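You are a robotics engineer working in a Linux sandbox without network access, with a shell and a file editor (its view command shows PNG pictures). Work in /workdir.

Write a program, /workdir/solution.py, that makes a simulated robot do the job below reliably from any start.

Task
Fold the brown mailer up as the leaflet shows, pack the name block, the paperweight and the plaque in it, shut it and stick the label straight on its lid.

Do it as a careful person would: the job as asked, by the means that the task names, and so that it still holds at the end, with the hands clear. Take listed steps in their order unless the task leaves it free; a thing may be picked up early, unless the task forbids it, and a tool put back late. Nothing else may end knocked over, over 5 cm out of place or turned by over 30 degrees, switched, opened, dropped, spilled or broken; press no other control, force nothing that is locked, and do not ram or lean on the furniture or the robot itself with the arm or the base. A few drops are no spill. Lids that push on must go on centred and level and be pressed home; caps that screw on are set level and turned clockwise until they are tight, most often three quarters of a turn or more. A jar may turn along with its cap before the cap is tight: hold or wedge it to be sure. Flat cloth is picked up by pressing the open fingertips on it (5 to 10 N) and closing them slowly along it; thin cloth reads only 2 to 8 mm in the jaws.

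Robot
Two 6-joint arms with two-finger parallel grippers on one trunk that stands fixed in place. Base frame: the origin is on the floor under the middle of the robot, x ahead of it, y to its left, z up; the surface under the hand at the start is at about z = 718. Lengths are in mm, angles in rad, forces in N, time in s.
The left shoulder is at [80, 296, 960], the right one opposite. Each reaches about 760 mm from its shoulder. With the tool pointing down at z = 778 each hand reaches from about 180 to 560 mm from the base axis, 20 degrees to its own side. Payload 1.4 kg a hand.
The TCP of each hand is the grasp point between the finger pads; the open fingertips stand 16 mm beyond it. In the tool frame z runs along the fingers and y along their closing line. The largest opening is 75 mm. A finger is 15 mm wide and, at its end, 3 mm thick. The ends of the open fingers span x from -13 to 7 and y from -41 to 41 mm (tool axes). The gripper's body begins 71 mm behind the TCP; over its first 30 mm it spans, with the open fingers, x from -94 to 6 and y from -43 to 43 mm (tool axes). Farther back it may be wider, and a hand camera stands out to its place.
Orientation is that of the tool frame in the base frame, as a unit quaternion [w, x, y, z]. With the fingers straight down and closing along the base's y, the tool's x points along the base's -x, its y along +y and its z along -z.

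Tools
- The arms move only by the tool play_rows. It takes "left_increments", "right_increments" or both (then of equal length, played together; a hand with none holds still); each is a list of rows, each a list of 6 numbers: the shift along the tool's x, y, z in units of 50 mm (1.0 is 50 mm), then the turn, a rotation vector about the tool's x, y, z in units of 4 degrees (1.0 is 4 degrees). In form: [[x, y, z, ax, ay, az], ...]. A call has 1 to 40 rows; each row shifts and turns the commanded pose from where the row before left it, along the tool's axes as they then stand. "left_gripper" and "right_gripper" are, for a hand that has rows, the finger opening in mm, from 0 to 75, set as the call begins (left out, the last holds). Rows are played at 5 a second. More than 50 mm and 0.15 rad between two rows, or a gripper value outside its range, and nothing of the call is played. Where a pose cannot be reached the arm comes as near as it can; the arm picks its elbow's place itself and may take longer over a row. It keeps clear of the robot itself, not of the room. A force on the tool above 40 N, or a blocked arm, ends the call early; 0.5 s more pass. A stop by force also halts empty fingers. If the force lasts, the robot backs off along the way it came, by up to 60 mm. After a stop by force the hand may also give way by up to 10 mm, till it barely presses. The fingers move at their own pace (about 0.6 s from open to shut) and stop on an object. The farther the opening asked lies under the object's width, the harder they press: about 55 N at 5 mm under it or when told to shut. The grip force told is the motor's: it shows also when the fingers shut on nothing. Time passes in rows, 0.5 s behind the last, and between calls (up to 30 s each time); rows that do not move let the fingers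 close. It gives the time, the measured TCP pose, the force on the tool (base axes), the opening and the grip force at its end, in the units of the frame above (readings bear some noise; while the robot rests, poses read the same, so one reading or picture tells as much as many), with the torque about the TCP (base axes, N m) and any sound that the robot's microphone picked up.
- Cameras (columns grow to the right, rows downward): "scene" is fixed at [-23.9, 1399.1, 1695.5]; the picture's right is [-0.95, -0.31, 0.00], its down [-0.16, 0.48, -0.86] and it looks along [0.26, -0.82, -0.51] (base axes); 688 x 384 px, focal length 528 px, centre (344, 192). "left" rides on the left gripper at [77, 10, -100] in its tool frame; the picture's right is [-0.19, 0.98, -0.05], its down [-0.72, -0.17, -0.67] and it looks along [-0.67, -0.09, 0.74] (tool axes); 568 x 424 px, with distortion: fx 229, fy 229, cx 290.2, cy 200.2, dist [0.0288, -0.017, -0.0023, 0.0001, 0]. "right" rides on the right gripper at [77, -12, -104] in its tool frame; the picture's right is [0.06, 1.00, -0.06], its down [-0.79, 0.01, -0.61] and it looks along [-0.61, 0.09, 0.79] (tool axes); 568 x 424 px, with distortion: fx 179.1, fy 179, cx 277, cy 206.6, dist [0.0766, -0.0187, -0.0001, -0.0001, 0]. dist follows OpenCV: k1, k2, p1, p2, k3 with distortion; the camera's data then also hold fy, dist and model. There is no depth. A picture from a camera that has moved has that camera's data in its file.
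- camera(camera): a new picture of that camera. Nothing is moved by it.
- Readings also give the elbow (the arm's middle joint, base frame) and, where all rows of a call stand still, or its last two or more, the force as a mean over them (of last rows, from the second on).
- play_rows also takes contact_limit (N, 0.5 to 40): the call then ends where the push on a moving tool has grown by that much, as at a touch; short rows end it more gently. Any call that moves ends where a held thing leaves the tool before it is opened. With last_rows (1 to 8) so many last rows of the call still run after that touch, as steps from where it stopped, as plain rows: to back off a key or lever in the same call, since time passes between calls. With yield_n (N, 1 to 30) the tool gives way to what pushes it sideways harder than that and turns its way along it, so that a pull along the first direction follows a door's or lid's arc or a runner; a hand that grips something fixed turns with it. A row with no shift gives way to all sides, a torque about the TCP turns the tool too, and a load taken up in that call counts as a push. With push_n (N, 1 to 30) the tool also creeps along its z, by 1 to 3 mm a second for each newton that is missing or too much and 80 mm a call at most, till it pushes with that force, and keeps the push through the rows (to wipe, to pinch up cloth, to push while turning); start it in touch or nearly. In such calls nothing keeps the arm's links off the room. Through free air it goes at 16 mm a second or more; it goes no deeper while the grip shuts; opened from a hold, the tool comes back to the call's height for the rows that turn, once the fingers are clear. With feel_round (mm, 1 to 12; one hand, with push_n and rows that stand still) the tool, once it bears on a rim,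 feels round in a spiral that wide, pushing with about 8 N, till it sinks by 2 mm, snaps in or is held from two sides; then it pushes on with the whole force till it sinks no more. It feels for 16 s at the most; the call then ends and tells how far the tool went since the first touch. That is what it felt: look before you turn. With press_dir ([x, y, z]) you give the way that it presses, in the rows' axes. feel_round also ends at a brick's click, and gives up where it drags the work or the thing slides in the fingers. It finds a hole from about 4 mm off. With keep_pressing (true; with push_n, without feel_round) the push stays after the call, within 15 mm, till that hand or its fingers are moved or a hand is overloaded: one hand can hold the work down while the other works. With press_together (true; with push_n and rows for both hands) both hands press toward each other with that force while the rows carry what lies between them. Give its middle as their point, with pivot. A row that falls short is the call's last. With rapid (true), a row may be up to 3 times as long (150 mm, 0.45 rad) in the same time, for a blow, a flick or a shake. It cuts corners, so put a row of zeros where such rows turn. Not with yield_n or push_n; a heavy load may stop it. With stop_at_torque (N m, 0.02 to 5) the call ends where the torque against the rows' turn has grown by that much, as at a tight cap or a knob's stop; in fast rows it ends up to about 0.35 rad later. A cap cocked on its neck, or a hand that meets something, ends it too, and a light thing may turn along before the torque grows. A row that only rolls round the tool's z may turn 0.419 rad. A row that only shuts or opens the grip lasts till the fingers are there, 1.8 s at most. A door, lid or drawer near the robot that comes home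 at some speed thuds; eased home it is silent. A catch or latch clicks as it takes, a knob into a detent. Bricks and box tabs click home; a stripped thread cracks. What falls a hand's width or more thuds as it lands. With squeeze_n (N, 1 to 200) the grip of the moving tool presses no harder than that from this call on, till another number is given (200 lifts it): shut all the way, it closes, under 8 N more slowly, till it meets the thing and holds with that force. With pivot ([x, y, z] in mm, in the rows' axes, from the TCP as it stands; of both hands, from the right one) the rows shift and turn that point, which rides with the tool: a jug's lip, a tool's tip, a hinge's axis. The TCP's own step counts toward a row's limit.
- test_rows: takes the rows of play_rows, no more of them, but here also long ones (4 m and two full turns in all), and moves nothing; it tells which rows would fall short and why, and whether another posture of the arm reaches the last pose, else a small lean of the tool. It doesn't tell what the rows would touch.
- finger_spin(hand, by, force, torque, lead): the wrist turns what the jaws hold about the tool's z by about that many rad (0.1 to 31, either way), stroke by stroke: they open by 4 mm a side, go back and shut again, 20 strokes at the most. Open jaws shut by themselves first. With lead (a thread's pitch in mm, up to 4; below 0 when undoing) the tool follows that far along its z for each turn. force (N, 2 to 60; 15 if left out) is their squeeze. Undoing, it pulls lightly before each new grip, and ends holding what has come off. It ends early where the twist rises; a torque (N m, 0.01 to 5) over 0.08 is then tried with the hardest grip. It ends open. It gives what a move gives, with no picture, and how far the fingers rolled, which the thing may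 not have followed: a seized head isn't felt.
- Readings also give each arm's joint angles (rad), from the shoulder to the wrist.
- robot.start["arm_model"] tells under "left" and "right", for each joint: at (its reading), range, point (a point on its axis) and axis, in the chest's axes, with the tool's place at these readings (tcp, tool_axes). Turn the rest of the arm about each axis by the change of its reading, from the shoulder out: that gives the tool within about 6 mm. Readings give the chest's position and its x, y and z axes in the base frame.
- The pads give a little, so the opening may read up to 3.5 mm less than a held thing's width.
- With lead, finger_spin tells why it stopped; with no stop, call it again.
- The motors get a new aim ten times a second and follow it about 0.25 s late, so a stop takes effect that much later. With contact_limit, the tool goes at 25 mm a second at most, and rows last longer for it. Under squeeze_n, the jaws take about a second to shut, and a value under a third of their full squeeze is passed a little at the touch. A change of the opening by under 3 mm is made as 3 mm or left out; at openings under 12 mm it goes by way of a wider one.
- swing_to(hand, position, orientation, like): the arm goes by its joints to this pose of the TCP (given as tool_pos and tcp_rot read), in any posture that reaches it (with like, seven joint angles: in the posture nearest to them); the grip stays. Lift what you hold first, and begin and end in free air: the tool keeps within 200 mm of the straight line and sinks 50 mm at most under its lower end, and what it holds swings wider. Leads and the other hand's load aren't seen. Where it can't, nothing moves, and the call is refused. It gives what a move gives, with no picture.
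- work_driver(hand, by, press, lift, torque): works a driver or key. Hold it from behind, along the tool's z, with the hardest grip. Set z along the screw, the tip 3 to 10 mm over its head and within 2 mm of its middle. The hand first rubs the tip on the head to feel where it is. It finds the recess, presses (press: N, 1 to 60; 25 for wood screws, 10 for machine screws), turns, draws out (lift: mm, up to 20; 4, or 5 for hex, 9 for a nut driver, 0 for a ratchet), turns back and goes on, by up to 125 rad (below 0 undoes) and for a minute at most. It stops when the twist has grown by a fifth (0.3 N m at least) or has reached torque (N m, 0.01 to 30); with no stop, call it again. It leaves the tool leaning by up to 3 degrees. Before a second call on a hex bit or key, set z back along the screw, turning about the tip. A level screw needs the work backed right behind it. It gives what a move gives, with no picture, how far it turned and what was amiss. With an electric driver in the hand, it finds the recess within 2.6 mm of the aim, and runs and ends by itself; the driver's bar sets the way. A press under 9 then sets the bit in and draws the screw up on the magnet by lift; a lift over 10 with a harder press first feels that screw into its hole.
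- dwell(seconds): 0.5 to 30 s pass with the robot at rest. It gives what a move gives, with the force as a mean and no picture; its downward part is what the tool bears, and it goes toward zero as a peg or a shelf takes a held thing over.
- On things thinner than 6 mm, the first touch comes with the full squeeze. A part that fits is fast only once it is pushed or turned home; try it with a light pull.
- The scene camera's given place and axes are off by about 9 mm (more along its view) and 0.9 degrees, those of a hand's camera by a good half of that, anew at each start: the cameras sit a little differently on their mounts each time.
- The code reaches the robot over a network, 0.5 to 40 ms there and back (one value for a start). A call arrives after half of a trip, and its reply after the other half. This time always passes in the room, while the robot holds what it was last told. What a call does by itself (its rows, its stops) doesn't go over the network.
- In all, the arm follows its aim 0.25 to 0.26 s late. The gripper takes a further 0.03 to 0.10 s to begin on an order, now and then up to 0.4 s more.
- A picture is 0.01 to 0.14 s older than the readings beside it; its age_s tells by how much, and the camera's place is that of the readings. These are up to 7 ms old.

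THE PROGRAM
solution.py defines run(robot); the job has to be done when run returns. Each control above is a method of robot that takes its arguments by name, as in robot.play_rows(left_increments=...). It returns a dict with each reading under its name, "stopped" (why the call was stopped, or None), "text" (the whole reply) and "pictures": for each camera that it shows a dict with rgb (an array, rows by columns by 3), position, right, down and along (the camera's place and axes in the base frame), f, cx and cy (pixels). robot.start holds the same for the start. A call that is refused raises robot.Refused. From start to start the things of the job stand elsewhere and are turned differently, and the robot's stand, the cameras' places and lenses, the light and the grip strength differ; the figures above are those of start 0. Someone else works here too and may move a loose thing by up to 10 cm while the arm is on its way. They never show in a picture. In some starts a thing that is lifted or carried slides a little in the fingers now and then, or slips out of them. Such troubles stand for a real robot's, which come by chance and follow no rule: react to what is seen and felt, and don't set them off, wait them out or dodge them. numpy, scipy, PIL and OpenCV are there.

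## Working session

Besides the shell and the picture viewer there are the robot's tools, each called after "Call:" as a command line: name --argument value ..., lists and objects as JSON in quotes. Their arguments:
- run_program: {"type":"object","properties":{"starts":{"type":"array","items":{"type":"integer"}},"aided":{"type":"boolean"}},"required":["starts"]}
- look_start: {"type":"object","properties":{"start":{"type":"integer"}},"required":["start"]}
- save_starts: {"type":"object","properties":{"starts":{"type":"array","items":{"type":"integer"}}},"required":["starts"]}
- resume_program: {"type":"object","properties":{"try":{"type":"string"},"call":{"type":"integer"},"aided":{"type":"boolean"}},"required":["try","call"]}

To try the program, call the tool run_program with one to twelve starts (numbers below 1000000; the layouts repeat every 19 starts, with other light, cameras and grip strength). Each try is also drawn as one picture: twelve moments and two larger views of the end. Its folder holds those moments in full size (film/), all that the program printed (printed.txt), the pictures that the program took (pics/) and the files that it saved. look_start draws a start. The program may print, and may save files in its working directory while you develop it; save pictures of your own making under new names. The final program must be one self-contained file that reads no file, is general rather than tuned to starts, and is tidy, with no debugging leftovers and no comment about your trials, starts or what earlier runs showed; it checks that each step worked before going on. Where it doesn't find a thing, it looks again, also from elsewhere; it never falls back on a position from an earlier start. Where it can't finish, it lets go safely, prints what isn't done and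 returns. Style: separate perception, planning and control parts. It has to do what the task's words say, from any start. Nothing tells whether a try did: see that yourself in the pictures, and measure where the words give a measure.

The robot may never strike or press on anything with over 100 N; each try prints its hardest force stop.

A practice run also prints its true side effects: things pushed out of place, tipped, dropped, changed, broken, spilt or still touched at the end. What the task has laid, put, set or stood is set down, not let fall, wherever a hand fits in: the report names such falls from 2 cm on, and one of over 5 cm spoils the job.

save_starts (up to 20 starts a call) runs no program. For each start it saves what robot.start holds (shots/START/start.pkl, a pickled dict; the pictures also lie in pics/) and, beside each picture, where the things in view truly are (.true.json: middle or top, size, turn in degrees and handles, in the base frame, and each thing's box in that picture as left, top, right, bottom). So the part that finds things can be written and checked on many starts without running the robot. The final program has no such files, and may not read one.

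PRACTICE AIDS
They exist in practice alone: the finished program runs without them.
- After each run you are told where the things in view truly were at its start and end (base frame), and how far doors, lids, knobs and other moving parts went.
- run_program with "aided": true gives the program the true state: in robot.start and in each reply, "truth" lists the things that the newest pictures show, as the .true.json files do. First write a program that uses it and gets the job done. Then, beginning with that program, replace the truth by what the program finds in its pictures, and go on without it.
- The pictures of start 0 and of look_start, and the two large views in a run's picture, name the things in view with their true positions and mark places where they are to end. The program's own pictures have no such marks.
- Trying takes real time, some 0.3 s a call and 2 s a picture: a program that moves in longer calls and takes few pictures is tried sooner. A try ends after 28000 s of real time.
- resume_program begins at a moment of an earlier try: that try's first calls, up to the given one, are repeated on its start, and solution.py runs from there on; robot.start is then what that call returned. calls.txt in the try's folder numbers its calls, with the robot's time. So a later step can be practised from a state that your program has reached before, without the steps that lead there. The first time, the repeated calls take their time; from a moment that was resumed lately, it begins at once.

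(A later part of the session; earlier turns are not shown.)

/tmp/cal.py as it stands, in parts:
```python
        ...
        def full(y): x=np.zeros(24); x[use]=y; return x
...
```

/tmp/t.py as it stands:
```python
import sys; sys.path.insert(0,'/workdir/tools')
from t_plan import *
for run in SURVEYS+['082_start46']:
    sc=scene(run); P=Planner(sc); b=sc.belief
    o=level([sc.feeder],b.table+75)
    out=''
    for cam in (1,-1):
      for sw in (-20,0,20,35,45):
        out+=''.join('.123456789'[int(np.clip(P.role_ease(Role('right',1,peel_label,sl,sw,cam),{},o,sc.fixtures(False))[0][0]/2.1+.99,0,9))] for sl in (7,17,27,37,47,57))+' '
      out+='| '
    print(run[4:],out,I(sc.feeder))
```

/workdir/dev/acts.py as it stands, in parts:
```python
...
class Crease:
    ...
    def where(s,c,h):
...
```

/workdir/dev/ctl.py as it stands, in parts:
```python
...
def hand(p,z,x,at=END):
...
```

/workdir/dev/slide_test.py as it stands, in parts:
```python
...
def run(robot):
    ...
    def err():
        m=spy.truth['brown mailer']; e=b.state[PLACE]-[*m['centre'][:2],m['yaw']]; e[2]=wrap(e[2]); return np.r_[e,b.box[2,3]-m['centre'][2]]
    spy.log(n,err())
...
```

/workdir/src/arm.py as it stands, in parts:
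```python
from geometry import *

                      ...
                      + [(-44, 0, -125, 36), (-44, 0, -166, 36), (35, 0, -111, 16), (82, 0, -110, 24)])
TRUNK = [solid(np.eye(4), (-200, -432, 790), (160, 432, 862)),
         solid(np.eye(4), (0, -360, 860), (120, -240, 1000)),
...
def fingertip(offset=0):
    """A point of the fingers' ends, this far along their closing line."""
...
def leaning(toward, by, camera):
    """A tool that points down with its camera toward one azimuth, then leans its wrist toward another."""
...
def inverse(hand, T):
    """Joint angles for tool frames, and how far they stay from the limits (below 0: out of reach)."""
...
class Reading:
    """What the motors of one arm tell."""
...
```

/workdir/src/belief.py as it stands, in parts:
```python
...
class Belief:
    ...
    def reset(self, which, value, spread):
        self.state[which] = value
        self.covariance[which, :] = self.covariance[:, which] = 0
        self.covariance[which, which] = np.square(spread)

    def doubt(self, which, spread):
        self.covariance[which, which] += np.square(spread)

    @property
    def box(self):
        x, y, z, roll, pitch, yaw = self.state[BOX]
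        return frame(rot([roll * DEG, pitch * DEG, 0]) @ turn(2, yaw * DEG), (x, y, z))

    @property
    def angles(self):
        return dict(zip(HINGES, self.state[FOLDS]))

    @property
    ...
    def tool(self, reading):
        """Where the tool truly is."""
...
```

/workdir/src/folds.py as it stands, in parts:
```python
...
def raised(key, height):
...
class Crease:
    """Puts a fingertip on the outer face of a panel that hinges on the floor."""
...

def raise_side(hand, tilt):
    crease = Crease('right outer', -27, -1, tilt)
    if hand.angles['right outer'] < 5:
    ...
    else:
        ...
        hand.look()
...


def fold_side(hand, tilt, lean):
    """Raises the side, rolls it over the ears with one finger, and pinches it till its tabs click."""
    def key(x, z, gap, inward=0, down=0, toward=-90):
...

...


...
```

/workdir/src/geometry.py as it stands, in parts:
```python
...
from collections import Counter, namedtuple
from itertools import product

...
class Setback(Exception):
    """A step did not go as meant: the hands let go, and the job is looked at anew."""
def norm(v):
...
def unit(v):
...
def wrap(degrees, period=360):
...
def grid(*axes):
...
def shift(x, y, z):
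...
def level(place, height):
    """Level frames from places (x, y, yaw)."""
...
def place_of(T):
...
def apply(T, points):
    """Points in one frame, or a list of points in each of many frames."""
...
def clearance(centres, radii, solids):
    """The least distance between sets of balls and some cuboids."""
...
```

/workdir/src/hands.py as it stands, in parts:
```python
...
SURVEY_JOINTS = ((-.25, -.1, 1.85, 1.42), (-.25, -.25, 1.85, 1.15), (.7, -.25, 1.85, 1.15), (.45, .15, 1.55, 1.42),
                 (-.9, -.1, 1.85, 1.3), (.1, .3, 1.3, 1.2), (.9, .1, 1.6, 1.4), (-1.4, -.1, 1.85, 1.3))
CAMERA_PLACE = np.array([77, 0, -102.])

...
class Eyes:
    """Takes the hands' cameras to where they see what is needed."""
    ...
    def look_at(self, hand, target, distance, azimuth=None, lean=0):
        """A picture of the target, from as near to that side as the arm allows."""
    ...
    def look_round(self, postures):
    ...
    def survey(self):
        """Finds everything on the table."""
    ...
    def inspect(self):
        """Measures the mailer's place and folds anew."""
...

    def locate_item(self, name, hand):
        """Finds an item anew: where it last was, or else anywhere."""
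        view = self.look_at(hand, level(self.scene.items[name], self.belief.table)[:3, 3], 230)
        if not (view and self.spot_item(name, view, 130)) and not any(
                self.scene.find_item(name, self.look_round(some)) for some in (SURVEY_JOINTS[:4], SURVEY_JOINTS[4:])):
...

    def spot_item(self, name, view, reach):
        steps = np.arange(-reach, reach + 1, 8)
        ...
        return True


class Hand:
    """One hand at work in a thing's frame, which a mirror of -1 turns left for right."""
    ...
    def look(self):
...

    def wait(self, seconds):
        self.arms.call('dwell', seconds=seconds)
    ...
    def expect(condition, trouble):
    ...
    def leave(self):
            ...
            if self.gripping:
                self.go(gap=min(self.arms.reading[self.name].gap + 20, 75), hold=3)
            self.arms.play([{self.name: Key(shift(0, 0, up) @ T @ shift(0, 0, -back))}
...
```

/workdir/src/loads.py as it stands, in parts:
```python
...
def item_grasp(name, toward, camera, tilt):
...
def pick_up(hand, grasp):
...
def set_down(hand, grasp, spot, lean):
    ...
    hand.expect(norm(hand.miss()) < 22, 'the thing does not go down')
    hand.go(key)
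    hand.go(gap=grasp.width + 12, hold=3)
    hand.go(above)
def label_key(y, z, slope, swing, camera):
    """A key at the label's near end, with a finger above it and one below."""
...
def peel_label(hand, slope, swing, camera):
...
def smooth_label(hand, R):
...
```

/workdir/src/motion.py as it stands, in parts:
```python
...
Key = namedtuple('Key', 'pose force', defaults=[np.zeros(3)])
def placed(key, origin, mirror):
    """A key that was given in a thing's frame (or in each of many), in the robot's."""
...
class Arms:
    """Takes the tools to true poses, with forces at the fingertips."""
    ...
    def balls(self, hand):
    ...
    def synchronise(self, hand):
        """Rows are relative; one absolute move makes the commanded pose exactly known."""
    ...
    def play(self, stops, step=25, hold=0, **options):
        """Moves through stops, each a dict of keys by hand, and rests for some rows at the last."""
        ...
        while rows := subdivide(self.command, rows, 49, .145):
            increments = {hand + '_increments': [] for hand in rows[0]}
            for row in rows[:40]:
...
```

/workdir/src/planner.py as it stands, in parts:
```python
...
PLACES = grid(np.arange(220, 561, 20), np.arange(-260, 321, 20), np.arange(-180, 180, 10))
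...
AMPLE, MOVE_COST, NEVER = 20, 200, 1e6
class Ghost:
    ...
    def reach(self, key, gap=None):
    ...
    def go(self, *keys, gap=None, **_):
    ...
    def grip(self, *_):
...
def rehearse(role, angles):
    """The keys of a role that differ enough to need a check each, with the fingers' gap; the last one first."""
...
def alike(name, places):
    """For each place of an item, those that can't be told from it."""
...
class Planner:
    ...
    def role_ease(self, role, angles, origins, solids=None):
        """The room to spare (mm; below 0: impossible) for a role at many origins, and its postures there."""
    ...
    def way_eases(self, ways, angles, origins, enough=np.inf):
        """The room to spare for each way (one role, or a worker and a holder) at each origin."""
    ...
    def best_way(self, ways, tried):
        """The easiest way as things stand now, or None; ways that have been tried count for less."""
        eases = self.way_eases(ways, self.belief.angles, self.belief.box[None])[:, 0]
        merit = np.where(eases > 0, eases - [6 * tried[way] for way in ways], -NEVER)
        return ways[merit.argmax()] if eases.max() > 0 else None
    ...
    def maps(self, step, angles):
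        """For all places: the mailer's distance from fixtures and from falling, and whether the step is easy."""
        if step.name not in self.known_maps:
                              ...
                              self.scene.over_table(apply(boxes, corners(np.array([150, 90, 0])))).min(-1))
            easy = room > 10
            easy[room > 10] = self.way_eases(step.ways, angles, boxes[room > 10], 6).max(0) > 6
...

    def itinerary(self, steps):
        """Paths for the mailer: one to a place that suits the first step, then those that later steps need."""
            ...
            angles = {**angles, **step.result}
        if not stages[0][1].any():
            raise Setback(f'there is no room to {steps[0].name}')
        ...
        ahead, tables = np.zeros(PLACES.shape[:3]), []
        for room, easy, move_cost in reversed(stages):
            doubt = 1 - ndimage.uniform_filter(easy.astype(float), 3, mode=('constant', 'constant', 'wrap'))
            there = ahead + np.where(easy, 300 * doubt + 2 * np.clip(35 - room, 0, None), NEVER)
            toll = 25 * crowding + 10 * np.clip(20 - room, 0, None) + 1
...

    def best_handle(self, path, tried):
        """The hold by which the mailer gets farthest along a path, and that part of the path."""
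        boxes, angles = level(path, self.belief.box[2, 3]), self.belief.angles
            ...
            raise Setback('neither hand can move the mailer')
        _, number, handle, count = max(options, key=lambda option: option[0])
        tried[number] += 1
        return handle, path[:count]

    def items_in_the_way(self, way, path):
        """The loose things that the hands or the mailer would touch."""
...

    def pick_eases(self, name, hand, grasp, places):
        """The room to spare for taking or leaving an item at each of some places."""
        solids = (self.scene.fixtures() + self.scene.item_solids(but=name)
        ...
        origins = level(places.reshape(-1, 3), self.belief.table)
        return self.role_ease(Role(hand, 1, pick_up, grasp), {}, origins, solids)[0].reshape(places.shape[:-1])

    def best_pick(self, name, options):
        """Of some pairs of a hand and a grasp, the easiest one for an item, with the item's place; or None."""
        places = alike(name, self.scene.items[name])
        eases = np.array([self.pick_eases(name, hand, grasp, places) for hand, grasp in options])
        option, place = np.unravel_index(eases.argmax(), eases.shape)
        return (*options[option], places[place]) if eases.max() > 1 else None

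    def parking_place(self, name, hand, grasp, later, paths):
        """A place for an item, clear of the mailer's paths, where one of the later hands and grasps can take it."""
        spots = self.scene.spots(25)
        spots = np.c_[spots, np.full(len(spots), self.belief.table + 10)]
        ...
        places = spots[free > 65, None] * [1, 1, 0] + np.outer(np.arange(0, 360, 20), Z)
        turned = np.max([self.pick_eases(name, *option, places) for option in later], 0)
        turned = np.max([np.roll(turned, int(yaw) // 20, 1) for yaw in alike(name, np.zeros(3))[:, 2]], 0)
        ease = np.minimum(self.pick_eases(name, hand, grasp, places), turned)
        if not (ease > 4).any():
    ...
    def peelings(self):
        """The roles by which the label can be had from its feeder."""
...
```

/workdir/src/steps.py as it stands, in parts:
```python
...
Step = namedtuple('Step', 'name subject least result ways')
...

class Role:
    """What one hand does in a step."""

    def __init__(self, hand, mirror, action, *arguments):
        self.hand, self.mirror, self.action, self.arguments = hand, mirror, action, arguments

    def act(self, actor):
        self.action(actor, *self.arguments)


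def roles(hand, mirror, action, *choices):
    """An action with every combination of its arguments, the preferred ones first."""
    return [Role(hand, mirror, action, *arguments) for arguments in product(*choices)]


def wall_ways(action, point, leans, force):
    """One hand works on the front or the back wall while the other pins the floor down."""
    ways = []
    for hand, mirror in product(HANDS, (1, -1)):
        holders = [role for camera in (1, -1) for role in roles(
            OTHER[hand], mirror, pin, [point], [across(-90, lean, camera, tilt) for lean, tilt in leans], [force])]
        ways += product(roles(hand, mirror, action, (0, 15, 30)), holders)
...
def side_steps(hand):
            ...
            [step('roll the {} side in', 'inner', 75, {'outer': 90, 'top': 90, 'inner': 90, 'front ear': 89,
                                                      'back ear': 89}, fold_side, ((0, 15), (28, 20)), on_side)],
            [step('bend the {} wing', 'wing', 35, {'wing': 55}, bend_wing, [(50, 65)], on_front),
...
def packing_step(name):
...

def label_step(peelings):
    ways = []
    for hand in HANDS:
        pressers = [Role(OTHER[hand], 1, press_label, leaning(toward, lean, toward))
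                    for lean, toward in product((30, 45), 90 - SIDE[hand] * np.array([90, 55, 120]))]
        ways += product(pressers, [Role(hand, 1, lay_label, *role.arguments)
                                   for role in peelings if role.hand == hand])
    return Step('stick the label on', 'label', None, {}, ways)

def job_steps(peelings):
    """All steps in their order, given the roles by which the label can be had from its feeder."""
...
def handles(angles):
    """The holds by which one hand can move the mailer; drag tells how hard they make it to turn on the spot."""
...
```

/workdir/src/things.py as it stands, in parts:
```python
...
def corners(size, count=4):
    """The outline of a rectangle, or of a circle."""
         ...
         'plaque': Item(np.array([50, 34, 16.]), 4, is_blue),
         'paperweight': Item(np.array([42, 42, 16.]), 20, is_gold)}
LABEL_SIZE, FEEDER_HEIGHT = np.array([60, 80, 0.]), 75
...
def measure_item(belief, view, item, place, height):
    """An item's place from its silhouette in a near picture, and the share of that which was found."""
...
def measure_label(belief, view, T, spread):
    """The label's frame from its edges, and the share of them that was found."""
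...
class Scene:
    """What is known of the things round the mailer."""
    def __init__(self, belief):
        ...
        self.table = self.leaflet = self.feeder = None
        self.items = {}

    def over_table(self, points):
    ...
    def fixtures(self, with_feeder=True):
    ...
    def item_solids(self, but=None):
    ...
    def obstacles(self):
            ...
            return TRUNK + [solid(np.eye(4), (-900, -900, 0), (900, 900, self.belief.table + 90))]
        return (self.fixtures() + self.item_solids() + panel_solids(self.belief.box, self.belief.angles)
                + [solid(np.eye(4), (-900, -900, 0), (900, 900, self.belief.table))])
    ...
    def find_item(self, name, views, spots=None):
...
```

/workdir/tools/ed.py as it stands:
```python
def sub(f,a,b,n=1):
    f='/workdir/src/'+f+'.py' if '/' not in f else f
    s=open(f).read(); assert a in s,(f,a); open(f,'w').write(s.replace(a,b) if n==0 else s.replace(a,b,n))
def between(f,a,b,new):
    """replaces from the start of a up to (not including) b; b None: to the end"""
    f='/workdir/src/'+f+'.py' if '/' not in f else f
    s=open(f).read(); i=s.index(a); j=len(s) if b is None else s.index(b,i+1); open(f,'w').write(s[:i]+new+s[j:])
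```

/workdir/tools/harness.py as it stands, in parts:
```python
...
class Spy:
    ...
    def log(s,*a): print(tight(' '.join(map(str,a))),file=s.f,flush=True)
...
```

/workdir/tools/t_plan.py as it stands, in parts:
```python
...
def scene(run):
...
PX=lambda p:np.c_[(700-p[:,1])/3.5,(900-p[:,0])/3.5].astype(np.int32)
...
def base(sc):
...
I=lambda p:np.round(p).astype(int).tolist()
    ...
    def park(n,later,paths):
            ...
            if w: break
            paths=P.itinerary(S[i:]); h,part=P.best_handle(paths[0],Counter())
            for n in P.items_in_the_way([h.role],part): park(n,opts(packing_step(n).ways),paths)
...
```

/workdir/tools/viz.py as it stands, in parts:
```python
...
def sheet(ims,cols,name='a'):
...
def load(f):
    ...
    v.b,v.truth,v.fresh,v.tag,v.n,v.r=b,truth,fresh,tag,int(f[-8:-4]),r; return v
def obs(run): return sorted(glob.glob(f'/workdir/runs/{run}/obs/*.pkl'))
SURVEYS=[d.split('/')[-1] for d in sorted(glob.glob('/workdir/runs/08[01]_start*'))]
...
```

```bash
cd /workdir; export OMP_NUM_THREADS=1; python - <<'E'
import sys; sys.path.insert(0,'/workdir/tools')
from ed import *
between('loads','def peel_label','def press_label','''def peel_label(hand, swing, camera, slope):
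    hand.reach(label_key(-54, 30, slope + 8, swing, camera), 22)
    hand.look()
    hand.go(label_key(-54, 3, slope, swing, camera), label_key(-27, -2, slope, swing, camera), step=10, hold=1)
    hand.grip(200, -2, 3)
    hand.go(*(label_key(y, z, slope + z / 6, swing, camera) for y, z in ((-32, 8), (-40, 20), (-50, 40), (-54, 80))),
            step=6)


def on_lid(key):
    return Key(shift(*LABEL_SPOT) @ key.pose)


def lay_label(hand, swing, camera, slope):
    """Sets the label's far end on the lid, and lowers its near end in an arc about that."""
    arc = [on_lid(label_key(39 - 67 * np.cos(angle), 67 * np.sin(angle), slope, swing, camera))
           for angle in np.linspace(slope + 3, 5, 6) * DEG]
    hand.reach(raised(arc[0], 22))
    hand.look()
    hand.go(*arc, step=6, hold=1)


def let_label_go(hand, swing, camera, slope):
    first, *others = (on_lid(label_key(y, z, slope, swing, camera))
                      for y, z in ((-25, 12), (-32, 12), (-46, 15), (-55, 18), (-62, 30)))
    hand.go(first, gap=12, hold=3)
    hand.go(*others, step=4)


''')
between('steps',"        ways += product(pressers","    return Step('stick",'''        ways += product(pressers, [Role(hand, 1, lay_label, swing, camera, slope) for slope in (42, 52)
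                                   for peeler, swing, camera in peelings if peeler == hand])
''')
between('planner','    def peelings',None,'''    def peelings(self):
        """For each hand, swing and camera side that allow it, the role that takes the label off its feeder."""
        origin, found = level([self.scene.feeder], self.belief.table + FEEDER_HEIGHT), {}
        for hand, *style in product(HANDS, (0, 20, -20, 35), (1, -1), (27, 17, 37, 47, 55)):
            role = Role(hand, 1, peel_label, *style)
            if self.role_ease(role, {}, origin, self.scene.fixtures(with_feeder=False))[0][0] > 8:
                found.setdefault((hand, *style[:2]), role)
        return found
''')
E
sed -i 's/peel_label,sl,sw,cam/peel_label,sw,cam,sl/' /tmp/t.py; python /tmp/t.py; cat > /tmp/t2.py <<'E'
import sys; sys.path.insert(0,'/workdir/tools')
from t_plan import *
sc=scene('081_start40'); P=Planner(sc); b=sc.belief; S=job_steps(P.peelings()); ang=b.angles; ims=[]
for s in S:
    if 'roll' in s.name or 'wing' in s.name or 'label' in s.name:
        room,easy=P.maps(s,ang); boxes=level(PLACES,b.box[2,3]); im=base(sc)
        for k,c,d in ((0,(255,0,0),-1),(1,(0,0,255),1)):
            e=np.zeros(room.shape); e[room>10]=np.max([P.role_ease(r,ang,boxes[room>10])[0] for r in {w[k] for w in s.ways}],0)
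            for p in PX(PLACES[:,:,0][(e>6).any(2)]): im[p[1]+d:p[1]+d+2,p[0]:p[0]+2]=c
        for p in PX(PLACES[:,:,0][easy.any(2)]): im[p[1]-1:p[1]+3,p[0]-1:p[0]+3]=(0,200,0)
        cv2.putText(im,s.name,(3,16),0,.5,(0,0,0)); ims.append(im)
    ang={**ang,**s.result}
sheet(ims,4)
E
python /tmp/t2.py
```

```text
start38 5999.. 999999 .99999 .49999 ..9999 | ...... ...... .3.... ..4... ..51.. |  [560, -174, -117]
start41 ...422 ...... ...... ...... ...... | ..9999 .99999 799999 .9997. ...... |  [484, -306, -60]
start39 ...... ...... ...... ...... ...... | ...... ...199 ....99 ....99 ...399 |  [352, -406, -87]
start40 .....7 .....8 ...... ...... ...... | .....8 ...399 .36999 699999 399999 |  [360, -126, -48]
start42 999999 499999 .59999 ..9999 ..5999 | ...... .3.... ..9976 ..8999 ..8999 |  [516, -122, -99]
start43 ..9999 ..9999 ..9999 ...... ...... | ..6999 ..9999 .99999 999999 699999 |  [504, -354, -87]
start44 ...... ...... ...... ...... ...... | .....2 ....19 .54799 ...343 ...... |  [328, -442, -69]
start47 ...... ...... ...... ...... ...... | ...... ...... ....49 ...199 .....1 |  [112, -498, -108]
start48 ...... ...... ...... ...... ...... | ...... ...... ...... ...... ....11 |  [232, -470, -123]
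start50 ...988 ...... ...... ...... ...... | ..9999 .99999 999999 499998 ..41.. |  [496, -258, -57]
start51 ..2999 ...999 .....9 .....8 .....9 | ...... .....4 .....9 ....79 ...799 |  [388, -190, -93]
start52 ...... ...... ...... ...... ...... | .99999 999999 79999. ...... ...... |  [564, -246, -45]
start54 ..9999 ...999 ...999 ..3999 ..7777 | ...999 ...999 ..2999 ..9999 .99999 |  [456, -410, -108]
start56 599999 799999 .49999 ..6999 ...999 | ...... ...... ..51.. ...854 ...985 |  [520, -278, -123]
start46 ..9999 ..9999 ..9999 .63222 ...... | ..9999 ..9999 .99999 999999 999999 |  [540, -254, -78]
```

View /workdir/v/a.png

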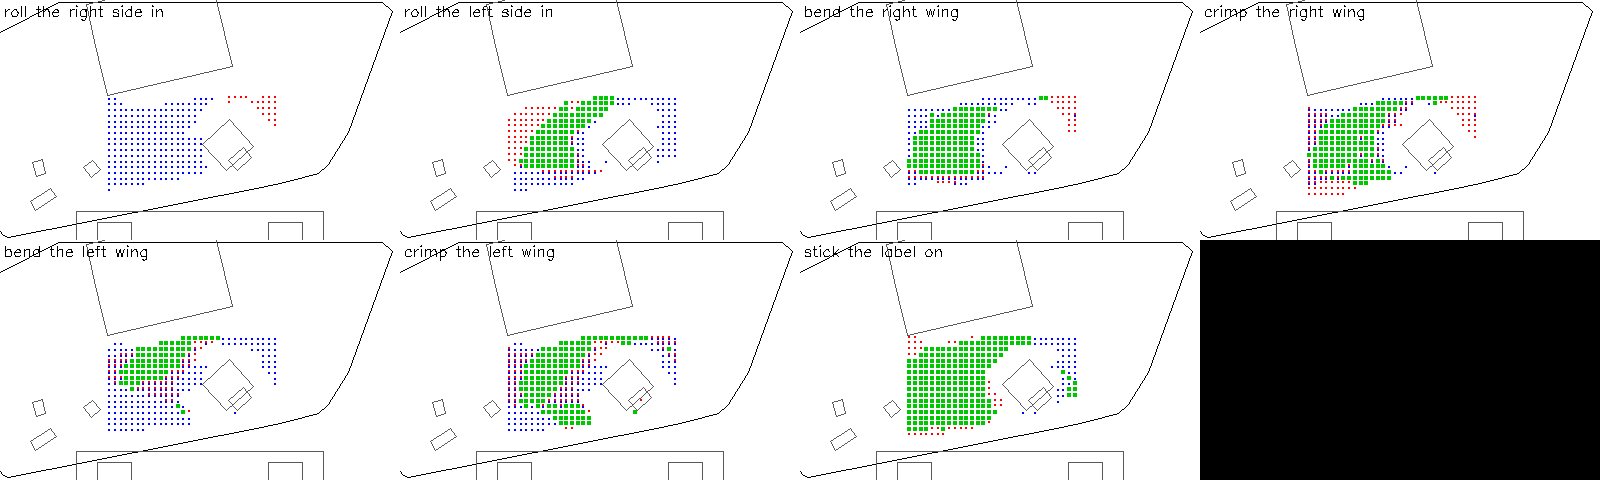

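```bash
cd /workdir; export OMP_NUM_THREADS=1; cat >> tools/t_plan.py <<'E'
def why(P,role,ang,place,h=None,solids=None):
    o=level(place,P.belief.box[2,3] if h is None else h); out=[]
    for key,gap in rehearse(role,ang):
        T,f=placed(key,o,role.mirror); q,m=inverse(role.hand,T); c,r=balls(role.hand,q,gap); d=clearance(c[:,None],r[:,None],solids or P.scene.fixtures())
        j=np.minimum(q-LIMITS[0],LIMITS[1]-q)
        if m<.1 or d.min()<12: out.append(f'{I(apply(key.pose,fingertip()))} m{m:.2f} j{j.argmin() if j.min()<=m else "S"} c{d.min():.0f} b{d.argmin()}')
    return out
E
cat > /tmp/t2.py <<'E'
import sys; sys.path.insert(0,'/workdir/tools')
from t_plan import *
sc=scene('081_start40'); P=Planner(sc); b=sc.belief; S=job_steps(P.peelings()); ang=b.angles
for s in S:
    if 'roll the right' in s.name: break
    ang={**ang,**s.result}
r=s.ways[0][0]; pl=PLACES.reshape(-1,3); boxes=level(pl,b.box[2,3]); room=P.maps(s,ang)[0].ravel()
e=P.role_ease(r,ang,boxes,sc.fixtures(False))[0]; ok=(e>3)&(room>10)&(pl[:,1]>-50); e2=P.role_ease(r,ang,boxes[ok])[0]
print(ok.sum(),pl[ok].min(0),pl[ok].max(0))
for p in pl[ok][np.argsort([len(why(P,r,ang,p)) for p in pl[ok]])[:6]]: print(p,why(P,r,ang,p))
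sc=scene('081_start48'); P=Planner(sc); b=sc.belief
for a in ((35,-1,47),(45,-1,47),(45,-1,37),(60,-1,37),(60,-1,27),(0,1,47),(-20,1,57)): print(a,why(P,Role('right',1,peel_label,*a),{},sc.feeder,b.table+75,sc.fixtures(False)))
E
python /tmp/t2.py
```

```text
81 [ 260.  160. -110.] [480. 280. -50.]
[260. 220. -50.] ['[222, -27, 12] m0.07 jS c-5 b21', '[224, -27, 37] m0.24 jS c10 b11', '[188, -27, 14] m0.23 jS c-3 b21']
[280. 260. -60.] ['[222, -27, 12] m0.66 j4 c-8 b14', '[224, -27, 37] m0.69 j3 c8 b14', '[188, -27, 14] m0.67 j4 c-1 b14']
[300. 240. -60.] ['[222, -27, 12] m0.53 jS c-7 b14', '[224, -27, 37] m0.59 jS c6 b11', '[188, -27, 14] m0.61 jS c-3 b21']
[300. 280. -70.] ['[222, -27, 12] m0.69 j4 c-32 b14', '[224, -27, 37] m0.87 j4 c-1 b14', '[188, -27, 14] m0.71 j4 c-9 b14']
[320. 220. -60.] ['[222, -27, 12] m0.33 jS c-5 b14', '[224, -27, 37] m0.43 jS c8 b11', '[188, -27, 14] m0.44 jS c-3 b21']
[320. 280. -80.] ['[222, -27, 12] m0.76 j4 c-30 b14', '[224, -27, 37] m0.92 j4 c0 b14', '[188, -27, 14] m0.79 j4 c-9 b16']
(35, -1, 47) ['[0, -50, 40] m0.60 j2 c11 b9', '[0, -54, 3] m0.56 j2 c2 b8']
(45, -1, 47) ['[0, -54, 3] m0.66 j4 c5 b8']
(45, -1, 37) ['[0, -27, -2] m0.51 j4 c2 b21', '[0, -54, 3] m0.57 j4 c2 b20']
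(60, -1, 37) ['[0, -27, -2] m0.36 j3 c5 b21', '[0, -54, 30] m0.31 j3 c9 b8', '[0, -54, 3] m0.34 j3 c0 b21']
(60, -1, 27) ['[0, -27, -2] m0.28 j3 c-8 b21', '[0, -54, 30] m0.26 j3 c10 b8', '[0, -54, 3] m0.26 j3 c-21 b21']
(0, 1, 47) ['[0, -54, 80] m0.25 j2 c-3 b18', '[0, -27, -2] m-0.22 j2 c-61 b24', '[0, -50, 40] m0.01 j2 c-32 b19', '[0, -54, 3] m-0.21 j2 c-56 b24']
(-20, 1, 57) ['[0, -27, -2] m0.04 j2 c-6 b15', '[0, -54, 3] m-0.02 j2 c-23 b15']
```

```bash
cd /workdir; export OMP_NUM_THREADS=1; python - <<'E'
import sys; sys.path.insert(0,'/workdir/tools')
from ed import *
between('steps','class Role','def wall_ways','''class Role:
    """What one hand does in a step; risk tells how far that is from the preferred way to do it."""

    def __init__(self, hand, mirror, action, *arguments, risk=0):
        self.hand, self.mirror, self.action, self.arguments, self.risk = hand, mirror, action, arguments, risk

    def act(self, actor):
        self.action(actor, *self.arguments)


def roles(hand, mirror, action, *choices):
    """An action with every combination of its arguments, which are listed from the preferred one on."""
    return [Role(hand, mirror, action, *(value for _, value in picks), risk=sum(rank for rank, _ in picks))
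            for picks in product(*map(enumerate, choices))]


def risk_of(way):
    return sum(role.risk for role in way)


''')
sub('steps',"((0, 15), (28, 20)), on_side)","((0, 15), (50, 44, 38), (28, 20)), on_side)")
between('steps',"        pressers = [Role","    return Step('stick",'''        pressers = [Role(OTHER[hand], 1, press_label, leaning(toward, lean, toward))
                    for lean, toward in product((30, 45), 90 - SIDE[hand] * np.array([90, 55, 120]))]
        ways += product(pressers, [Role(hand, 1, lay_label, swing, camera, slope, risk=(abs(swing) + slope) / 10)
                                   for (peeler, swing, camera), slope in product(peelings, (42, 52)) if peeler == hand])
''')
between('folds','def raise_side','    """Raises the side','''def raise_side(hand, tilt, lean):
    crease = Crease('right outer', -27, -1, tilt)
    if hand.angles['right outer'] < 5:
        pry(hand, crease, 116.5, 45, (12, 12), (7, 4.5), 1.5)
        hand.go(crease.key(0, 134, 38, above=40), gap=0)
    else:
        hand.reach(crease.key(0, 134, 38, above=40), 0)
        hand.look()
    hand.go(crease.key(0, 132, lean, above=15), crease.key(0, 127, lean, above=6),
            crease.key(0, 110, lean, push=1, above=6), crease.key(10, 100, lean, push=1),
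            *(crease.key(fold, 100, np.interp(fold, (40, 80), (lean, 30)), lift=1.5) for fold in (20, 35, 50, 65)))


def fold_side(hand, tilt, first_lean, lean):
''')
sub('folds',"raise_side(hand, tilt)\n","raise_side(hand, tilt, first_lean)\n")
sub('arm',"(-200, -432, 790), (160, 432, 862)","(-200, -426, 790), (154, 426, 856)")
sub('planner',"eases - [6 * tried[way] for way in ways], -NEVER)","np.minimum(eases, 6 + eases / 10) - [risk_of(way) + 2 * tried[way] for way in ways], -NEVER)")
between('planner',"            easy = room > 10","    def itinerary",'''            ways, risk = sorted(step.ways, key=risk_of), np.full(room.shape, NEVER)
            risk[room > 10] = np.where(self.way_eases(ways, angles, boxes[room > 10], 6).T > 6,
                                       [risk_of(way) for way in ways], NEVER).min(1)
            self.known_maps[step.name] = room, risk
        return self.known_maps[step.name]

''')
sub('planner','and whether the step is easy.',"and the step's least risk.")
sub('planner',"if not stages[0][1].any():","if stages[0][1].min() == NEVER:")
sub('planner',"for room, easy, move_cost in","for room, risk, move_cost in")
sub('planner',"doubt = 1 - ndimage.uniform_filter(easy.astype(float), 3,","doubt = 1 - ndimage.uniform_filter((risk < NEVER) * 1., 3,")
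sub('planner',"there = ahead + np.where(easy, 300 * doubt + 2 * np.clip(35 - room, 0, None), NEVER)","there = ahead + 20 * risk + 300 * doubt + 2 * np.clip(35 - room, 0, None)")
between('planner',"        origin, found = level",None,'''        origin, solids = level([self.scene.feeder], self.belief.table + FEEDER_HEIGHT), self.scene.fixtures(False)
        eases = {role: self.role_ease(role, {}, origin, solids)[0][0] for hand in HANDS
                 for role in roles(hand, 1, peel_label, (0, 20, -20, 35, 45), (1, -1), (27, 17, 37, 47, 55))}
        enough = np.clip(max(eases.values()) - 2, 0, 8)
        return {(role.hand, *role.arguments[:2]): role for role in reversed(eases) if eases[role] > enough}
''')
E
(timeout 575 python tools/t_plan.py 0 > /tmp/p0.txt 2>&1 &  timeout 575 python tools/t_plan.py 1 > /tmp/p1.txt 2>&1; wait); cat /tmp/p0.txt /tmp/p1.txt
```

```text
start38 peel12 pap>l[575,350] |1:[380,60,-180] 24/24 l110 |3:[400,-80,-100] 28/28 r0 L(0,-1,42) 51
start39 peel4 pla>l[250,475] pap>l[550,475] |0:[340,100,-30] 24/24 l180 |3:[420,40,-80] 18/18 l0 L(20,-1,42) 59
start42 peel11 nam>l[225,525] |0:[380,120,-10] 24/24 l110 |3:[340,200,-70] 21/21 l0 |5:[380,60,-90] 16/16 l0 L(0,-1,42) 45
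start44 peel2 !!no pick name block 56
start48 peel1 nam>l[450,325] pla>l[575,250] pap>l[625,175] |0:[380,0,-180] 26/26 r110 |3:[400,0,-90] 28/28 r0 L(45,-1,42) 61
start51 peel9 nam>l[150,500] |0:[340,80,-10] 39/39 l180 s1 pap>l[450,575] |2:[360,200,-30] 14/14 l120 |3:[380,220,-80] 16/16 l0 re pla>l[275,475] |14:[420,180,-70] 7/7 l0 L(0,1,42) 44
start54 peel10 nam>l[525,425] pla>l[450,450] |1:[420,-20,-10] 25/25 r120 |3:[420,40,-90] 26/26 l0 L(0,1,42) 47
start46 peel9 |3:[373,49,252] 27/33 l0 pla>l[525,400] |3:[380,80,270] 8/8 l0 L(0,1,42) 36
start41 peel4 nam>l[375,500] |3:[400,120,-90] 26/26 l0 re pla>l[550,375] |18:[400,120,-70] 7/7 l350 L(0,-1,42) 38
start40 peel6 pap>l[150,650] |1:[340,200,0] 18/18 l110 |2:[320,300,-20] 12/12 l110 |3:[340,280,-70] 17/17 l0 |5:[380,240,-80] 7/7 l0 !!there is no room to roll the right side in 29
start43 peel8 |1:[380,100,-180] 18/18 r180 s1 pap>l[525,375] |3:[420,80,-90] 29/29 r0 re pla>l[650,225] L(0,1,42) 53
start47 peel2 !!there is no room to put the name block aside 45
start50 peel5 |1:[440,80,160] 11/11 l120 pla>l[525,475] pap>l[400,525] |3:[396,128,264] 33/35 l0 |18:[400,120,290] 9/9 l350 L(0,-1,42) 34
start52 peel3 |1:[380,40,-180] 28/28 l110 |3:[400,-120,-100] 28/28 r0 L(20,-1,42) 43
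start56 peel13 |1:[400,-60,-10] 16/16 l120 s1 pla>l[550,400] |3:[400,80,-90] 28/28 l0 L(0,-1,42) 55
```

```bash
cd /workdir; export OMP_NUM_THREADS=1; python - <<'E'
import sys; sys.path.insert(0,'/workdir/tools')
from ed import *
between('hands','    def locate_item','class Hand','''    def locate_item(self, name):
        """Finds an item anew: where it last was, or else anywhere."""
        for postures in (SURVEY_JOINTS[:4], SURVEY_JOINTS, ()):
            spot = level(self.scene.items[name], self.belief.table)[:3, 3]
            hand = min(HANDS, key=lambda hand: norm(SHOULDER[hand] - spot))
            self.arms.park(OTHER[hand])
            view = self.look_at(hand, spot, 240)
            if view and self.spot_item(name, view, 130):
                return
            self.scene.find_item(name, self.look_round(postures))
        raise Setback(f'the {name} is nowhere to be seen')

    def spot_item(self, name, view, reach):
        steps = np.arange(-reach, reach + 1, 8)
        if not self.scene.find_item(name, [view], self.scene.items[name][:2] + grid(steps, steps)):
            return False
        self.scene.items[name], _ = measure_item(self.belief, view, ITEMS[name], self.scene.items[name],
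                                                 self.belief.table)
        return True


''')
sub('hands','''    def wait(self, seconds):''','''    def drag(self, path):
        """Takes the mailer along a path of places: carried if it is gripped, else slid under the fingers."""
        held = self.arms.goal[self.name]
        poses = level(path, 2 * self.gripping) @ inv(level(path[0], 0)) @ held.pose
        tips = apply(poses, [fingertip(side * self.arms.reading[self.name].gap / 2) for side in (-1, 1)])
        friction = TABLE_FRICTION * -held.force[2] * unit(np.gradient(tips, axis=0)).mean(1)
        self.arms.play([{self.name: Key(T, held.force + push)} for T, push in zip(poses, friction)], hold=1)

    def wait(self, seconds):''')
sub('hands','CAMERA_PLACE = ','TABLE_FRICTION = .58\nCAMERA_PLACE = ')
s=open('src/hands.py').read()
open('src/hands.py','w').write(s+'''

class ItemHand(Hand):
    """A hand on its way to a loose item."""

    def __init__(self, eyes, name, item, place):
        super().__init__(eyes, name, origin=level(place, eyes.belief.table))
        self.item, self.planned = item, place

    def look(self):
        self.expect(self.eyes.spot_item(self.item, self.arms.view(self.name), 32), f'the {self.item} has gone')
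        change = self.eyes.scene.items[self.item] - self.planned
        change[2] = wrap(change[2], 180) * (ITEMS[self.item].corner_count == 4)
        self.expect(norm(change) < 25, f'the {self.item} has moved')
        self.origin = level(self.planned + change, self.eyes.belief.table)


class LabelHand(Hand):
    """A hand on its way to the label feeder."""

    def __init__(self, eyes, name):
        super().__init__(eyes, name, origin=level(eyes.scene.feeder, eyes.belief.table + FEEDER_HEIGHT))

    def look(self):
        T, share = measure_label(self.eyes.belief, self.arms.view(self.name), self.origin, (10, 10, 4, 1, 1, 10))
        if share > .6:
            self.origin = level(place_of(T), T[2, 3])
''')
sub('planner','''    def best_pick(self, name, options):
        """Of some pairs of a hand and a grasp, the easiest one for an item, with the item's place; or None."""
        places = alike(name, self.scene.items[name])
        eases = np.array([self.pick_eases(name, hand, grasp, places) for hand, grasp in options])
        option, place = np.unravel_index(eases.argmax(), eases.shape)
        return (*options[option], places[place]) if eases.max() > 1 else None

    def parking_place(self, name, hand, grasp, later, paths):
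        """A place for an item, clear of the mailer's paths, where one of the later hands and grasps can take it."""
''','''    def best_pick(self, name, putters):
        """Of some roles that set an item down, the one for which it is easiest to get, and its place; or None."""
        places = alike(name, self.scene.items[name])
        eases = np.array([self.pick_eases(name, putter, places) for putter in putters])
        putter, place = np.unravel_index(eases.argmax(), eases.shape)
        return (putters[putter], places[place]) if eases.max() > 1 else None

    def parking_place(self, name, putter, packers, paths):
        """A place for an item, clear of the mailer's paths, where one of the packing roles can get it."""
''')
sub('planner','''    def pick_eases(self, name, hand, grasp, places):
        """The room to spare for taking or leaving an item at each of some places."""''','''    def pick_eases(self, name, putter, places):
        """The room to spare for taking or leaving an item at some places, held as a role that sets it down."""''')
sub('planner',"        return self.role_ease(Role(hand, 1, pick_up, grasp), {}, origins, solids)[0].reshape(places.shape[:-1])","""        picker = Role(putter.hand, 1, pick_up, putter.arguments[0])
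        return self.role_ease(picker, {}, origins, solids)[0].reshape(places.shape[:-1])""")
sub('planner',"self.pick_eases(name, *option, places) for option in later","self.pick_eases(name, packer, places) for packer in packers")
sub('planner',"self.pick_eases(name, hand, grasp, places), turned","self.pick_eases(name, putter, places), turned")
sub('steps','def label_step','''def parking_roles(name):
    return [Role(hand, 1, set_down, item_grasp(name, toward, 1, tilt), np.zeros(3), 0)
            for tilt, toward, hand in product((0, 20, 40, 55, -15), (90, 0), HANDS)
            if toward or ITEMS[name].size[0] < 60]


def label_step''')
E
cat > src/job.py <<'E'
from planner import *

# ======================================================================================================
# The job
# ======================================================================================================

MOST_TRIES, MOST_TURNS = 5, 16


class Job:
    def __init__(self, robot):
        self.belief = Belief()
        self.scene = Scene(self.belief)
        self.arms = Arms(robot, self.belief, self.scene.obstacles)
        self.eyes = Eyes(self.arms, self.scene)
        self.planner = Planner(self.scene)
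        self.peelings, self.steps = {}, job_steps({})
        self.tried = Counter()

    def do(self):
        for hand in HANDS:
            self.arms.synchronise(hand)
        self.eyes.survey()
        self.peelings = self.planner.peelings()
        self.steps = job_steps(self.peelings)
        while self.steps:
            self.complete(self.steps[0])
            del self.steps[0]

    def complete(self, step):
        self.tried.clear()
        trouble = 'it does not stay as it should'
        for _ in range(MOST_TURNS):
            tries = sum(self.tried[way] for way in step.ways)
            if self.achieved(step, tries):
                return
            if tries == MOST_TRIES:
                break
            try:
                self.advance(step)
            except Setback as setback:
                trouble = setback
                for hand in HANDS:
                    self.arms.synchronise(hand)
                self.eyes.inspect()
        raise Setback(f'could not {step.name}: {trouble}')

    def achieved(self, step, tries):
        if step.subject in HINGES:
            return self.belief.angles[step.subject] >= step.least * (1 - .02 * max(tries - 1, 0))
        return step.subject in self.scene.settled

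    def advance(self, step):
        """Does a step, or else the first thing that has to be done before it."""
        way = self.planner.best_way(step.ways, self.tried)
        if way is None:
            self.move_mailer()
        elif not self.clear_for(way, self.belief.state[PLACE][None], step.subject):
            if step.subject in ITEMS:
                self.pack(step)
            else:
                self.tried[way] += 1
                (self.stick_label if step.subject == 'label' else self.fold)(way, step)
        self.eyes.inspect()

    @contextmanager
    def hands_for(self, way):
        """The hands for a way's roles; at the end they let go and draw back, whatever has happened."""
        hands = [Hand(self.eyes, role.hand, role.mirror, OTHER[role.hand]) for role in way]
        self.arms.park(OTHER[way[-1].hand])
        with ExitStack() as leaving:
            for hand in reversed(hands):
                leaving.callback(hand.leave)
            yield hands

    def fold(self, way, step):
        with self.hands_for(way) as hands:
            for role, hand in zip(way[::-1], hands[::-1]):
                role.act(hand)
        self.belief.expect_folds(step.result)

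    def move_mailer(self):
        handle, path = self.planner.best_handle(self.planner.itinerary(self.steps)[0], self.tried)
        if not self.clear_for([handle.role], path):
            self.tried[handle.number] += 1
            with self.hands_for([handle.role]) as (hand,):
                handle.role.act(hand)
                hand.drag(path)
                self.belief.reset(PLACE, path[-1], (30, 30, 15))

    def clear_for(self, way, path, but=None):
        """Puts the loose things aside that lie in the way. Tells whether there were any."""
        names = [name for name in self.planner.items_in_the_way(way, path) if name != but]
        paths = self.planner.itinerary(self.steps) if names else []
        for name in names:
            self.eyes.locate_item(name)
            self.put_aside(name, [role for role, in packing_step(name).ways], paths)
        return bool(names)

    def put_aside(self, name, packers, paths):
        pick = self.planner.best_pick(name, parking_roles(name))
        Hand.expect(pick, f'the {name} is out of reach')
        place = self.planner.parking_place(name, pick[0], packers, paths)
        self.carry(name, *pick, level(place, self.belief.table))
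        self.scene.items[name] = place

    def pack(self, step):
        name, eases = step.subject, self.planner.way_eases(step.ways, self.belief.angles, self.belief.box[None])
        packers = [role for (role,), ease in zip(step.ways, eases) if ease > 0]
        self.eyes.locate_item(name)
        pick = self.planner.best_pick(name, packers)
        if pick is None:
            return self.put_aside(name, packers, [])
        self.tried[pick[:1]] += 1
        self.carry(name, *pick, self.belief.box)
        self.scene.settled.add(name)
        del self.scene.items[name]

    def carry(self, name, putter, place, destination):
        grasp, hand = putter.arguments[0], ItemHand(self.eyes, putter.hand, name, place)
        self.arms.park(OTHER[hand.name])
        try:
            pick_up(hand, grasp)
            self.arms.loads[hand.name] = apply(inv(grasp.key.pose), corners(ITEMS[name].size))
            self.scene.held, hand.origin = name, destination
            putter.act(hand)
        finally:
            self.scene.held = None
            self.arms.loads.clear()
            hand.leave()

    def stick_label(self, way, _):
        pressing, laying = way
        with self.hands_for(way) as (presser, layer):
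            self.eyes.locate_label(layer.name)
            self.peelings[layer.name, *laying.arguments[:2]].act(LabelHand(self.eyes, layer.name))
            self.arms.loads[layer.name] = apply(inv(label_key(-27, 0, 0, *laying.arguments[:2]).pose),
                                                corners(LABEL_SIZE))
            laying.act(layer)
            pressing.act(presser)
            self.arms.loads.clear()
            let_label_go(layer, *laying.arguments)
            layer.leave()
            self.arms.park(layer.name)
            presser.leave()
            smooth_label(presser, *pressing.arguments)
        self.scene.settled.add('label')


def run(robot):
    job = Job(robot)
    try:
        job.do()
    except Setback as setback:
        print(f'Stopped: {setback}. Not done: {", ".join(step.name for step in job.steps)}.')
    for hand in HANDS:
        with suppress(Setback):
            job.arms.park(hand)
E
python - <<'E'
import sys; sys.path.insert(0,'/workdir/tools')
from ed import *
sub('geometry','from itertools','from contextlib import ExitStack, contextmanager, suppress\nfrom itertools')
sub('things',"        self.items = {}\n","        self.items, self.held, self.settled = {}, None, set()\n")
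sub('things',"self.fixtures() + self.item_solids() +","self.fixtures() + self.item_solids(but=self.held) +")
sub('belief','''    @property
    def box''','''    def expect_folds(self, angles):
        for name, angle in angles.items():
            self.reset([FOLDS[HINGES.index(name)]], angle, 20)

    @property
    def box''')
sub('hands','''    def spot_item(''','''    def locate_label(self, hand):
        T = level(self.scene.feeder, self.belief.table + FEEDER_HEIGHT)
        for distance, swing in ((190, 0), (240, 50), (240, -50)):
            view = self.look_at(hand, T[:3, 3], distance, self.scene.feeder[2] - 90 + swing)
            if view:
                found, share = measure_label(self.belief, view, T, (10, 10, 4, 1, 1, 10))
                if share > .7:
                    self.scene.feeder = place_of(found)
                    return
        raise Setback('there is no label on the feeder')

    def spot_item(''')
sub('planner','''        _, number, handle, count = max(options, key=lambda option: option[0])
        tried[number] += 1
        return handle, path[:count]''','''        _, number, handle, count = max(options, key=lambda option: option[0])
        return number, handle.role, path[:count]''')
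sub('planner','The hold by which the mailer gets farthest along a path, and that part of the path.','The number and role of the hold that gets the mailer farthest along a path, and that part of it.')
between('job','        handle, path = self','    def clear_for','''        number, role, path = self.planner.best_handle(self.planner.itinerary(self.steps)[0], self.tried)
        if not self.clear_for([role], path):
            self.tried[number] += 1
            with self.hands_for([role]) as (hand,):
                role.act(hand)
                hand.drag(path)
                self.belief.reset(PLACE, path[-1], (30, 30, 15))

''')
sub('/workdir/tools/t_plan.py',"h,part=P.best_handle(paths[0],Counter())","nn,h,part=P.best_handle(paths[0],Counter()); h=handles(b.angles)[nn]")
sub('loads',"    hand.go(key)\n    hand.go(gap=grasp.width + 12, hold=3)","    hand.go(key)\n    hand.release(grasp.width + 12)")
sub('hands','''    def drag(self''','''    def release(self, gap):
        self.arms.loads.pop(self.name, None)
        self.go(gap=gap, hold=3)

    def drag(self''')
sub('hands',"self.go(gap=min(self.arms.reading[self.name].gap + 20, 75), hold=3)","self.release(min(self.arms.reading[self.name].gap + 20, 75))")
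E
cat > tools/devjob.py <<'E'
"""development only: runs the job with logging; AID replaces the inspection's result by the truth"""
import sys; sys.path.insert(0,'/workdir/tools')
from harness import *
from job import *
import traceback
I=lambda p:str(np.round(p).astype(int).tolist()).replace(' ','')
AB={n:''.join(w[0] for w in n.split()) for n in HINGES}
def true_frame(t): return level([*t['centre'][:2],t['yaw']],t['centre'][2])
def main(robot,AID=True,resume=None,until=None,patch=None,most=None):
    spy=Spy(robot); job=Job(spy); b=spy.belief=job.belief; eyes,arms,sc=job.eyes,job.arms,job.scene; D={'G':np.eye(4),'last':{}}; t0=time.time(); out=[]
    def tangles(): return {n:spy.truth[n]['now'] for n in HINGES if n in spy.truth}
    def tbox(): return D['G']@true_frame(spy.truth['brown mailer'])
    def err():
        if 'brown mailer' not in spy.truth: return ''
        e=place_of(inv(tbox())@b.box); a=tangles()
        return f"err{I(np.r_[e,b.box[2,3]-tbox()[2,3]])} "+' '.join(f'{AB[n]}{b.angles[n]-a[n]:+.0f}' for n in a if abs(b.angles[n]-a[n])>4)
    def state():
        a=tangles() or b.angles; m=spy.truth.get('brown mailer'); o=' '.join(f'{AB[n]}{v:.0f}' for n,v in a.items() if abs(v-D['last'].get(n,0))>1.5); D['last'].update({n:v for n,v in a.items() if abs(v-D['last'].get(n,0))>1.5})
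        return (I([*m['centre'][:2],m['yaw']])+(f" tilt{m['tilt']}" if m['tilt'] else '') if m else I(b.state[PLACE]))+' '+o
    def wrapm(obj,name,pre=None,post=None):
        f=getattr(obj,name)
        def g(*a,**k):
            if pre: pre(*a,**k)
            try: r=f(*a,**k)
            except Setback as e:
                if not hasattr(e,'seen'): e.seen=1; spy.log('!!',spy.n,e,'@',' '.join(f'{x.name}:{x.lineno}' for x in traceback.extract_tb(e.__traceback__)[1:] if x.name not in('g','act','go','play'))); out.append(f'!{spy.n} {str(e)[:40]}')
                raise
            if post: post(r,*a,**k)
            return r
        setattr(obj,name,g)
    def tag(t): return lambda *a,**k: setattr(spy,'tag',t+' '+job.steps[0].name)
    def truth_in():
        T=tbox(); b.reset(PLACE,place_of(T),(1.5,1.5,.5))
        for n,v in tangles().items(): b.reset([FOLDS[HINGES.index(n)]],v,1 if abs(v)>1 else .1)
    def inspected(r,*a,**k):
        e='' if AID else err()
        if AID: truth_in()
        spy.log('  =',spy.n,f"t{spy.r['clock']:.0f}",state(),e)
    def surveyed(r):
        if 'brown mailer' in spy.truth: D['G']=b.box@inv(true_frame(spy.truth['brown mailer']))
        spy.log('survey',spy.n,state(),I(b.state[PLACE]),'feeder',I(sc.feeder),*[n[:3]+I(p)+ierr(n) for n,p in sc.items.items()])
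    def ierr(n):
        if n not in spy.truth: return ''
        e=sc.items[n]-place_of(D['G']@true_frame(spy.truth[n])); e[2]=wrap(e[2],180)*(n!='paperweight'); return 'e'+I(e)
    def inbox(n):
        if n not in spy.truth: return ''
        T=inv(true_frame(spy.truth['brown mailer']))@true_frame(spy.truth[n]); return f"{n[:3]}{I(np.r_[T[:3,3],place_of(T)[2],spy.truth[n]['tilt']])}"
    def save(step):
        pickle.dump((b.state,b.covariance,{k:v for k,v in vars(sc).items() if k!='belief'},{k:getattr(arms,k) for k in('command','goal','lag')},len(job.steps),D,spy.truth,spy.n),open(f'at{spy.n}.pkl','wb'))
        spy.log('STEP',20-len(job.steps),step.name,'@',spy.n); out.append(f'{20-len(job.steps)}')
        if until and until in step.name: raise KeyboardInterrupt
    def desc(way): return ' + '.join(f"{r.hand[0]}{r.mirror:+d} {r.action.__name__}{[a for a in r.arguments if np.isscalar(a)]} r{r.risk}" for r in way)
    wrapm(eyes,'inspect',tag('inspect'),inspected); wrapm(eyes,'survey',tag('survey'),surveyed)
    wrapm(eyes,'glance',tag('glance'),lambda r,h:spy.log('   glance',spy.n,h[0],r,err()))
    wrapm(eyes,'locate_item',tag('item')); wrapm(eyes,'locate_label',tag('label'))
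    wrapm(eyes,'spot_item',None,lambda r,n,*a:spy.log('   spot',spy.n,n,r,I(sc.items[n]),ierr(n)))
    wrapm(job,'complete',save); wrapm(job,'advance'); wrapm(job,'fold',lambda w,s:(spy.log('  fold',spy.n,desc(w)),out.append('.')))
    wrapm(job,'stick_label',lambda w,s:spy.log('  label',spy.n,desc(w)))
    wrapm(job,'carry',lambda n,p,pl,d:spy.log('  carry',spy.n,n,p.hand[0],I(pl),'>',I(place_of(d))),lambda r,n,*a:spy.log('   put',spy.n,inbox(n)))
    wrapm(job.planner,'best_handle',None,lambda r,p,t:(spy.log('  move',spy.n,desc([r[1]]),I(r[1].arguments[0]),I(r[2][-1]),f'{len(r[2])}/{len(p)}'),out.append('m')))
    def after(name,kw):
        m=spy.truth.get('brown mailer'); M=inv(tbox()) if m else inv(b.box); a=tangles(); o=''
        for h in HANDS:
            if h+'_increments' in kw:
                r=Reading(spy.r,h); tip=apply(M@b.tool(r),fingertip()); o+=f" {h[0]}{I(tip)} d{I(tip-apply(M@arms.goal[h].pose,fingertip()))} F{I(M[:3,:3]@r.force)} g{r.gap:.0f}"
        cur={**a,**({'x':m['centre'][0],'y':m['centre'][1],'yaw':m['yaw'],'tilt':m['tilt']} if m else {})}; L=D.setdefault('fine',{})
        ch={n:v for n,v in cur.items() if abs(v-L.get(n,0))>1.5}; L.update(ch)
        print(spy.n,name[:2],o,*[f'{AB.get(n,n)}{v:.0f}' for n,v in ch.items()],file=fine,flush=True)
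    fine=open('fine.txt','w'); spy.after=after
    if most:
        import job as J; J.MOST_TRIES=most
    if patch: patch(job,spy,locals())
    try:
        if resume:
            st,cov,scv,av,n,D0,tr,spy.n=pickle.load(open('/workdir/runs/'+resume+'.pkl','rb')); b.state,b.covariance=st,cov; vars(sc).update(scv); vars(arms).update(av); D.update(D0); spy.truth={**tr,**spy.truth}
            job.peelings=job.planner.peelings(); job.steps=job_steps(job.peelings)[-n:]
            while job.steps: job.complete(job.steps[0]); del job.steps[0]
        else: job.do()
        job.steps=[Step('end',*[0]*4)]; out.append('DONE')
    except Setback as e: out.append(f'STOP {e}')
    except KeyboardInterrupt: pass
    except Exception: spy.log(traceback.format_exc()); out.append('CRASH '+traceback.format_exc()[-300:])
    for h in HANDS:
        with suppress(Setback): arms.park(h)
    D['last']={}; end=' '.join([state(),*map(inbox,[*ITEMS,'label'])]); spy.log('END',' '.join(out),end,f"n{spy.n} sim{spy.r['clock']:.0f} real{time.time()-t0:.0f}")
E
cat > solution.py <<'E'
import sys; sys.path.insert(0,'/workdir/tools')
from devjob import main
def run(robot): main(robot,most=3)
E
python -c "
import sys; sys.path.insert(0,'tools'); import devjob; print(len(devjob.job_steps({})))"
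```

```text
19
```

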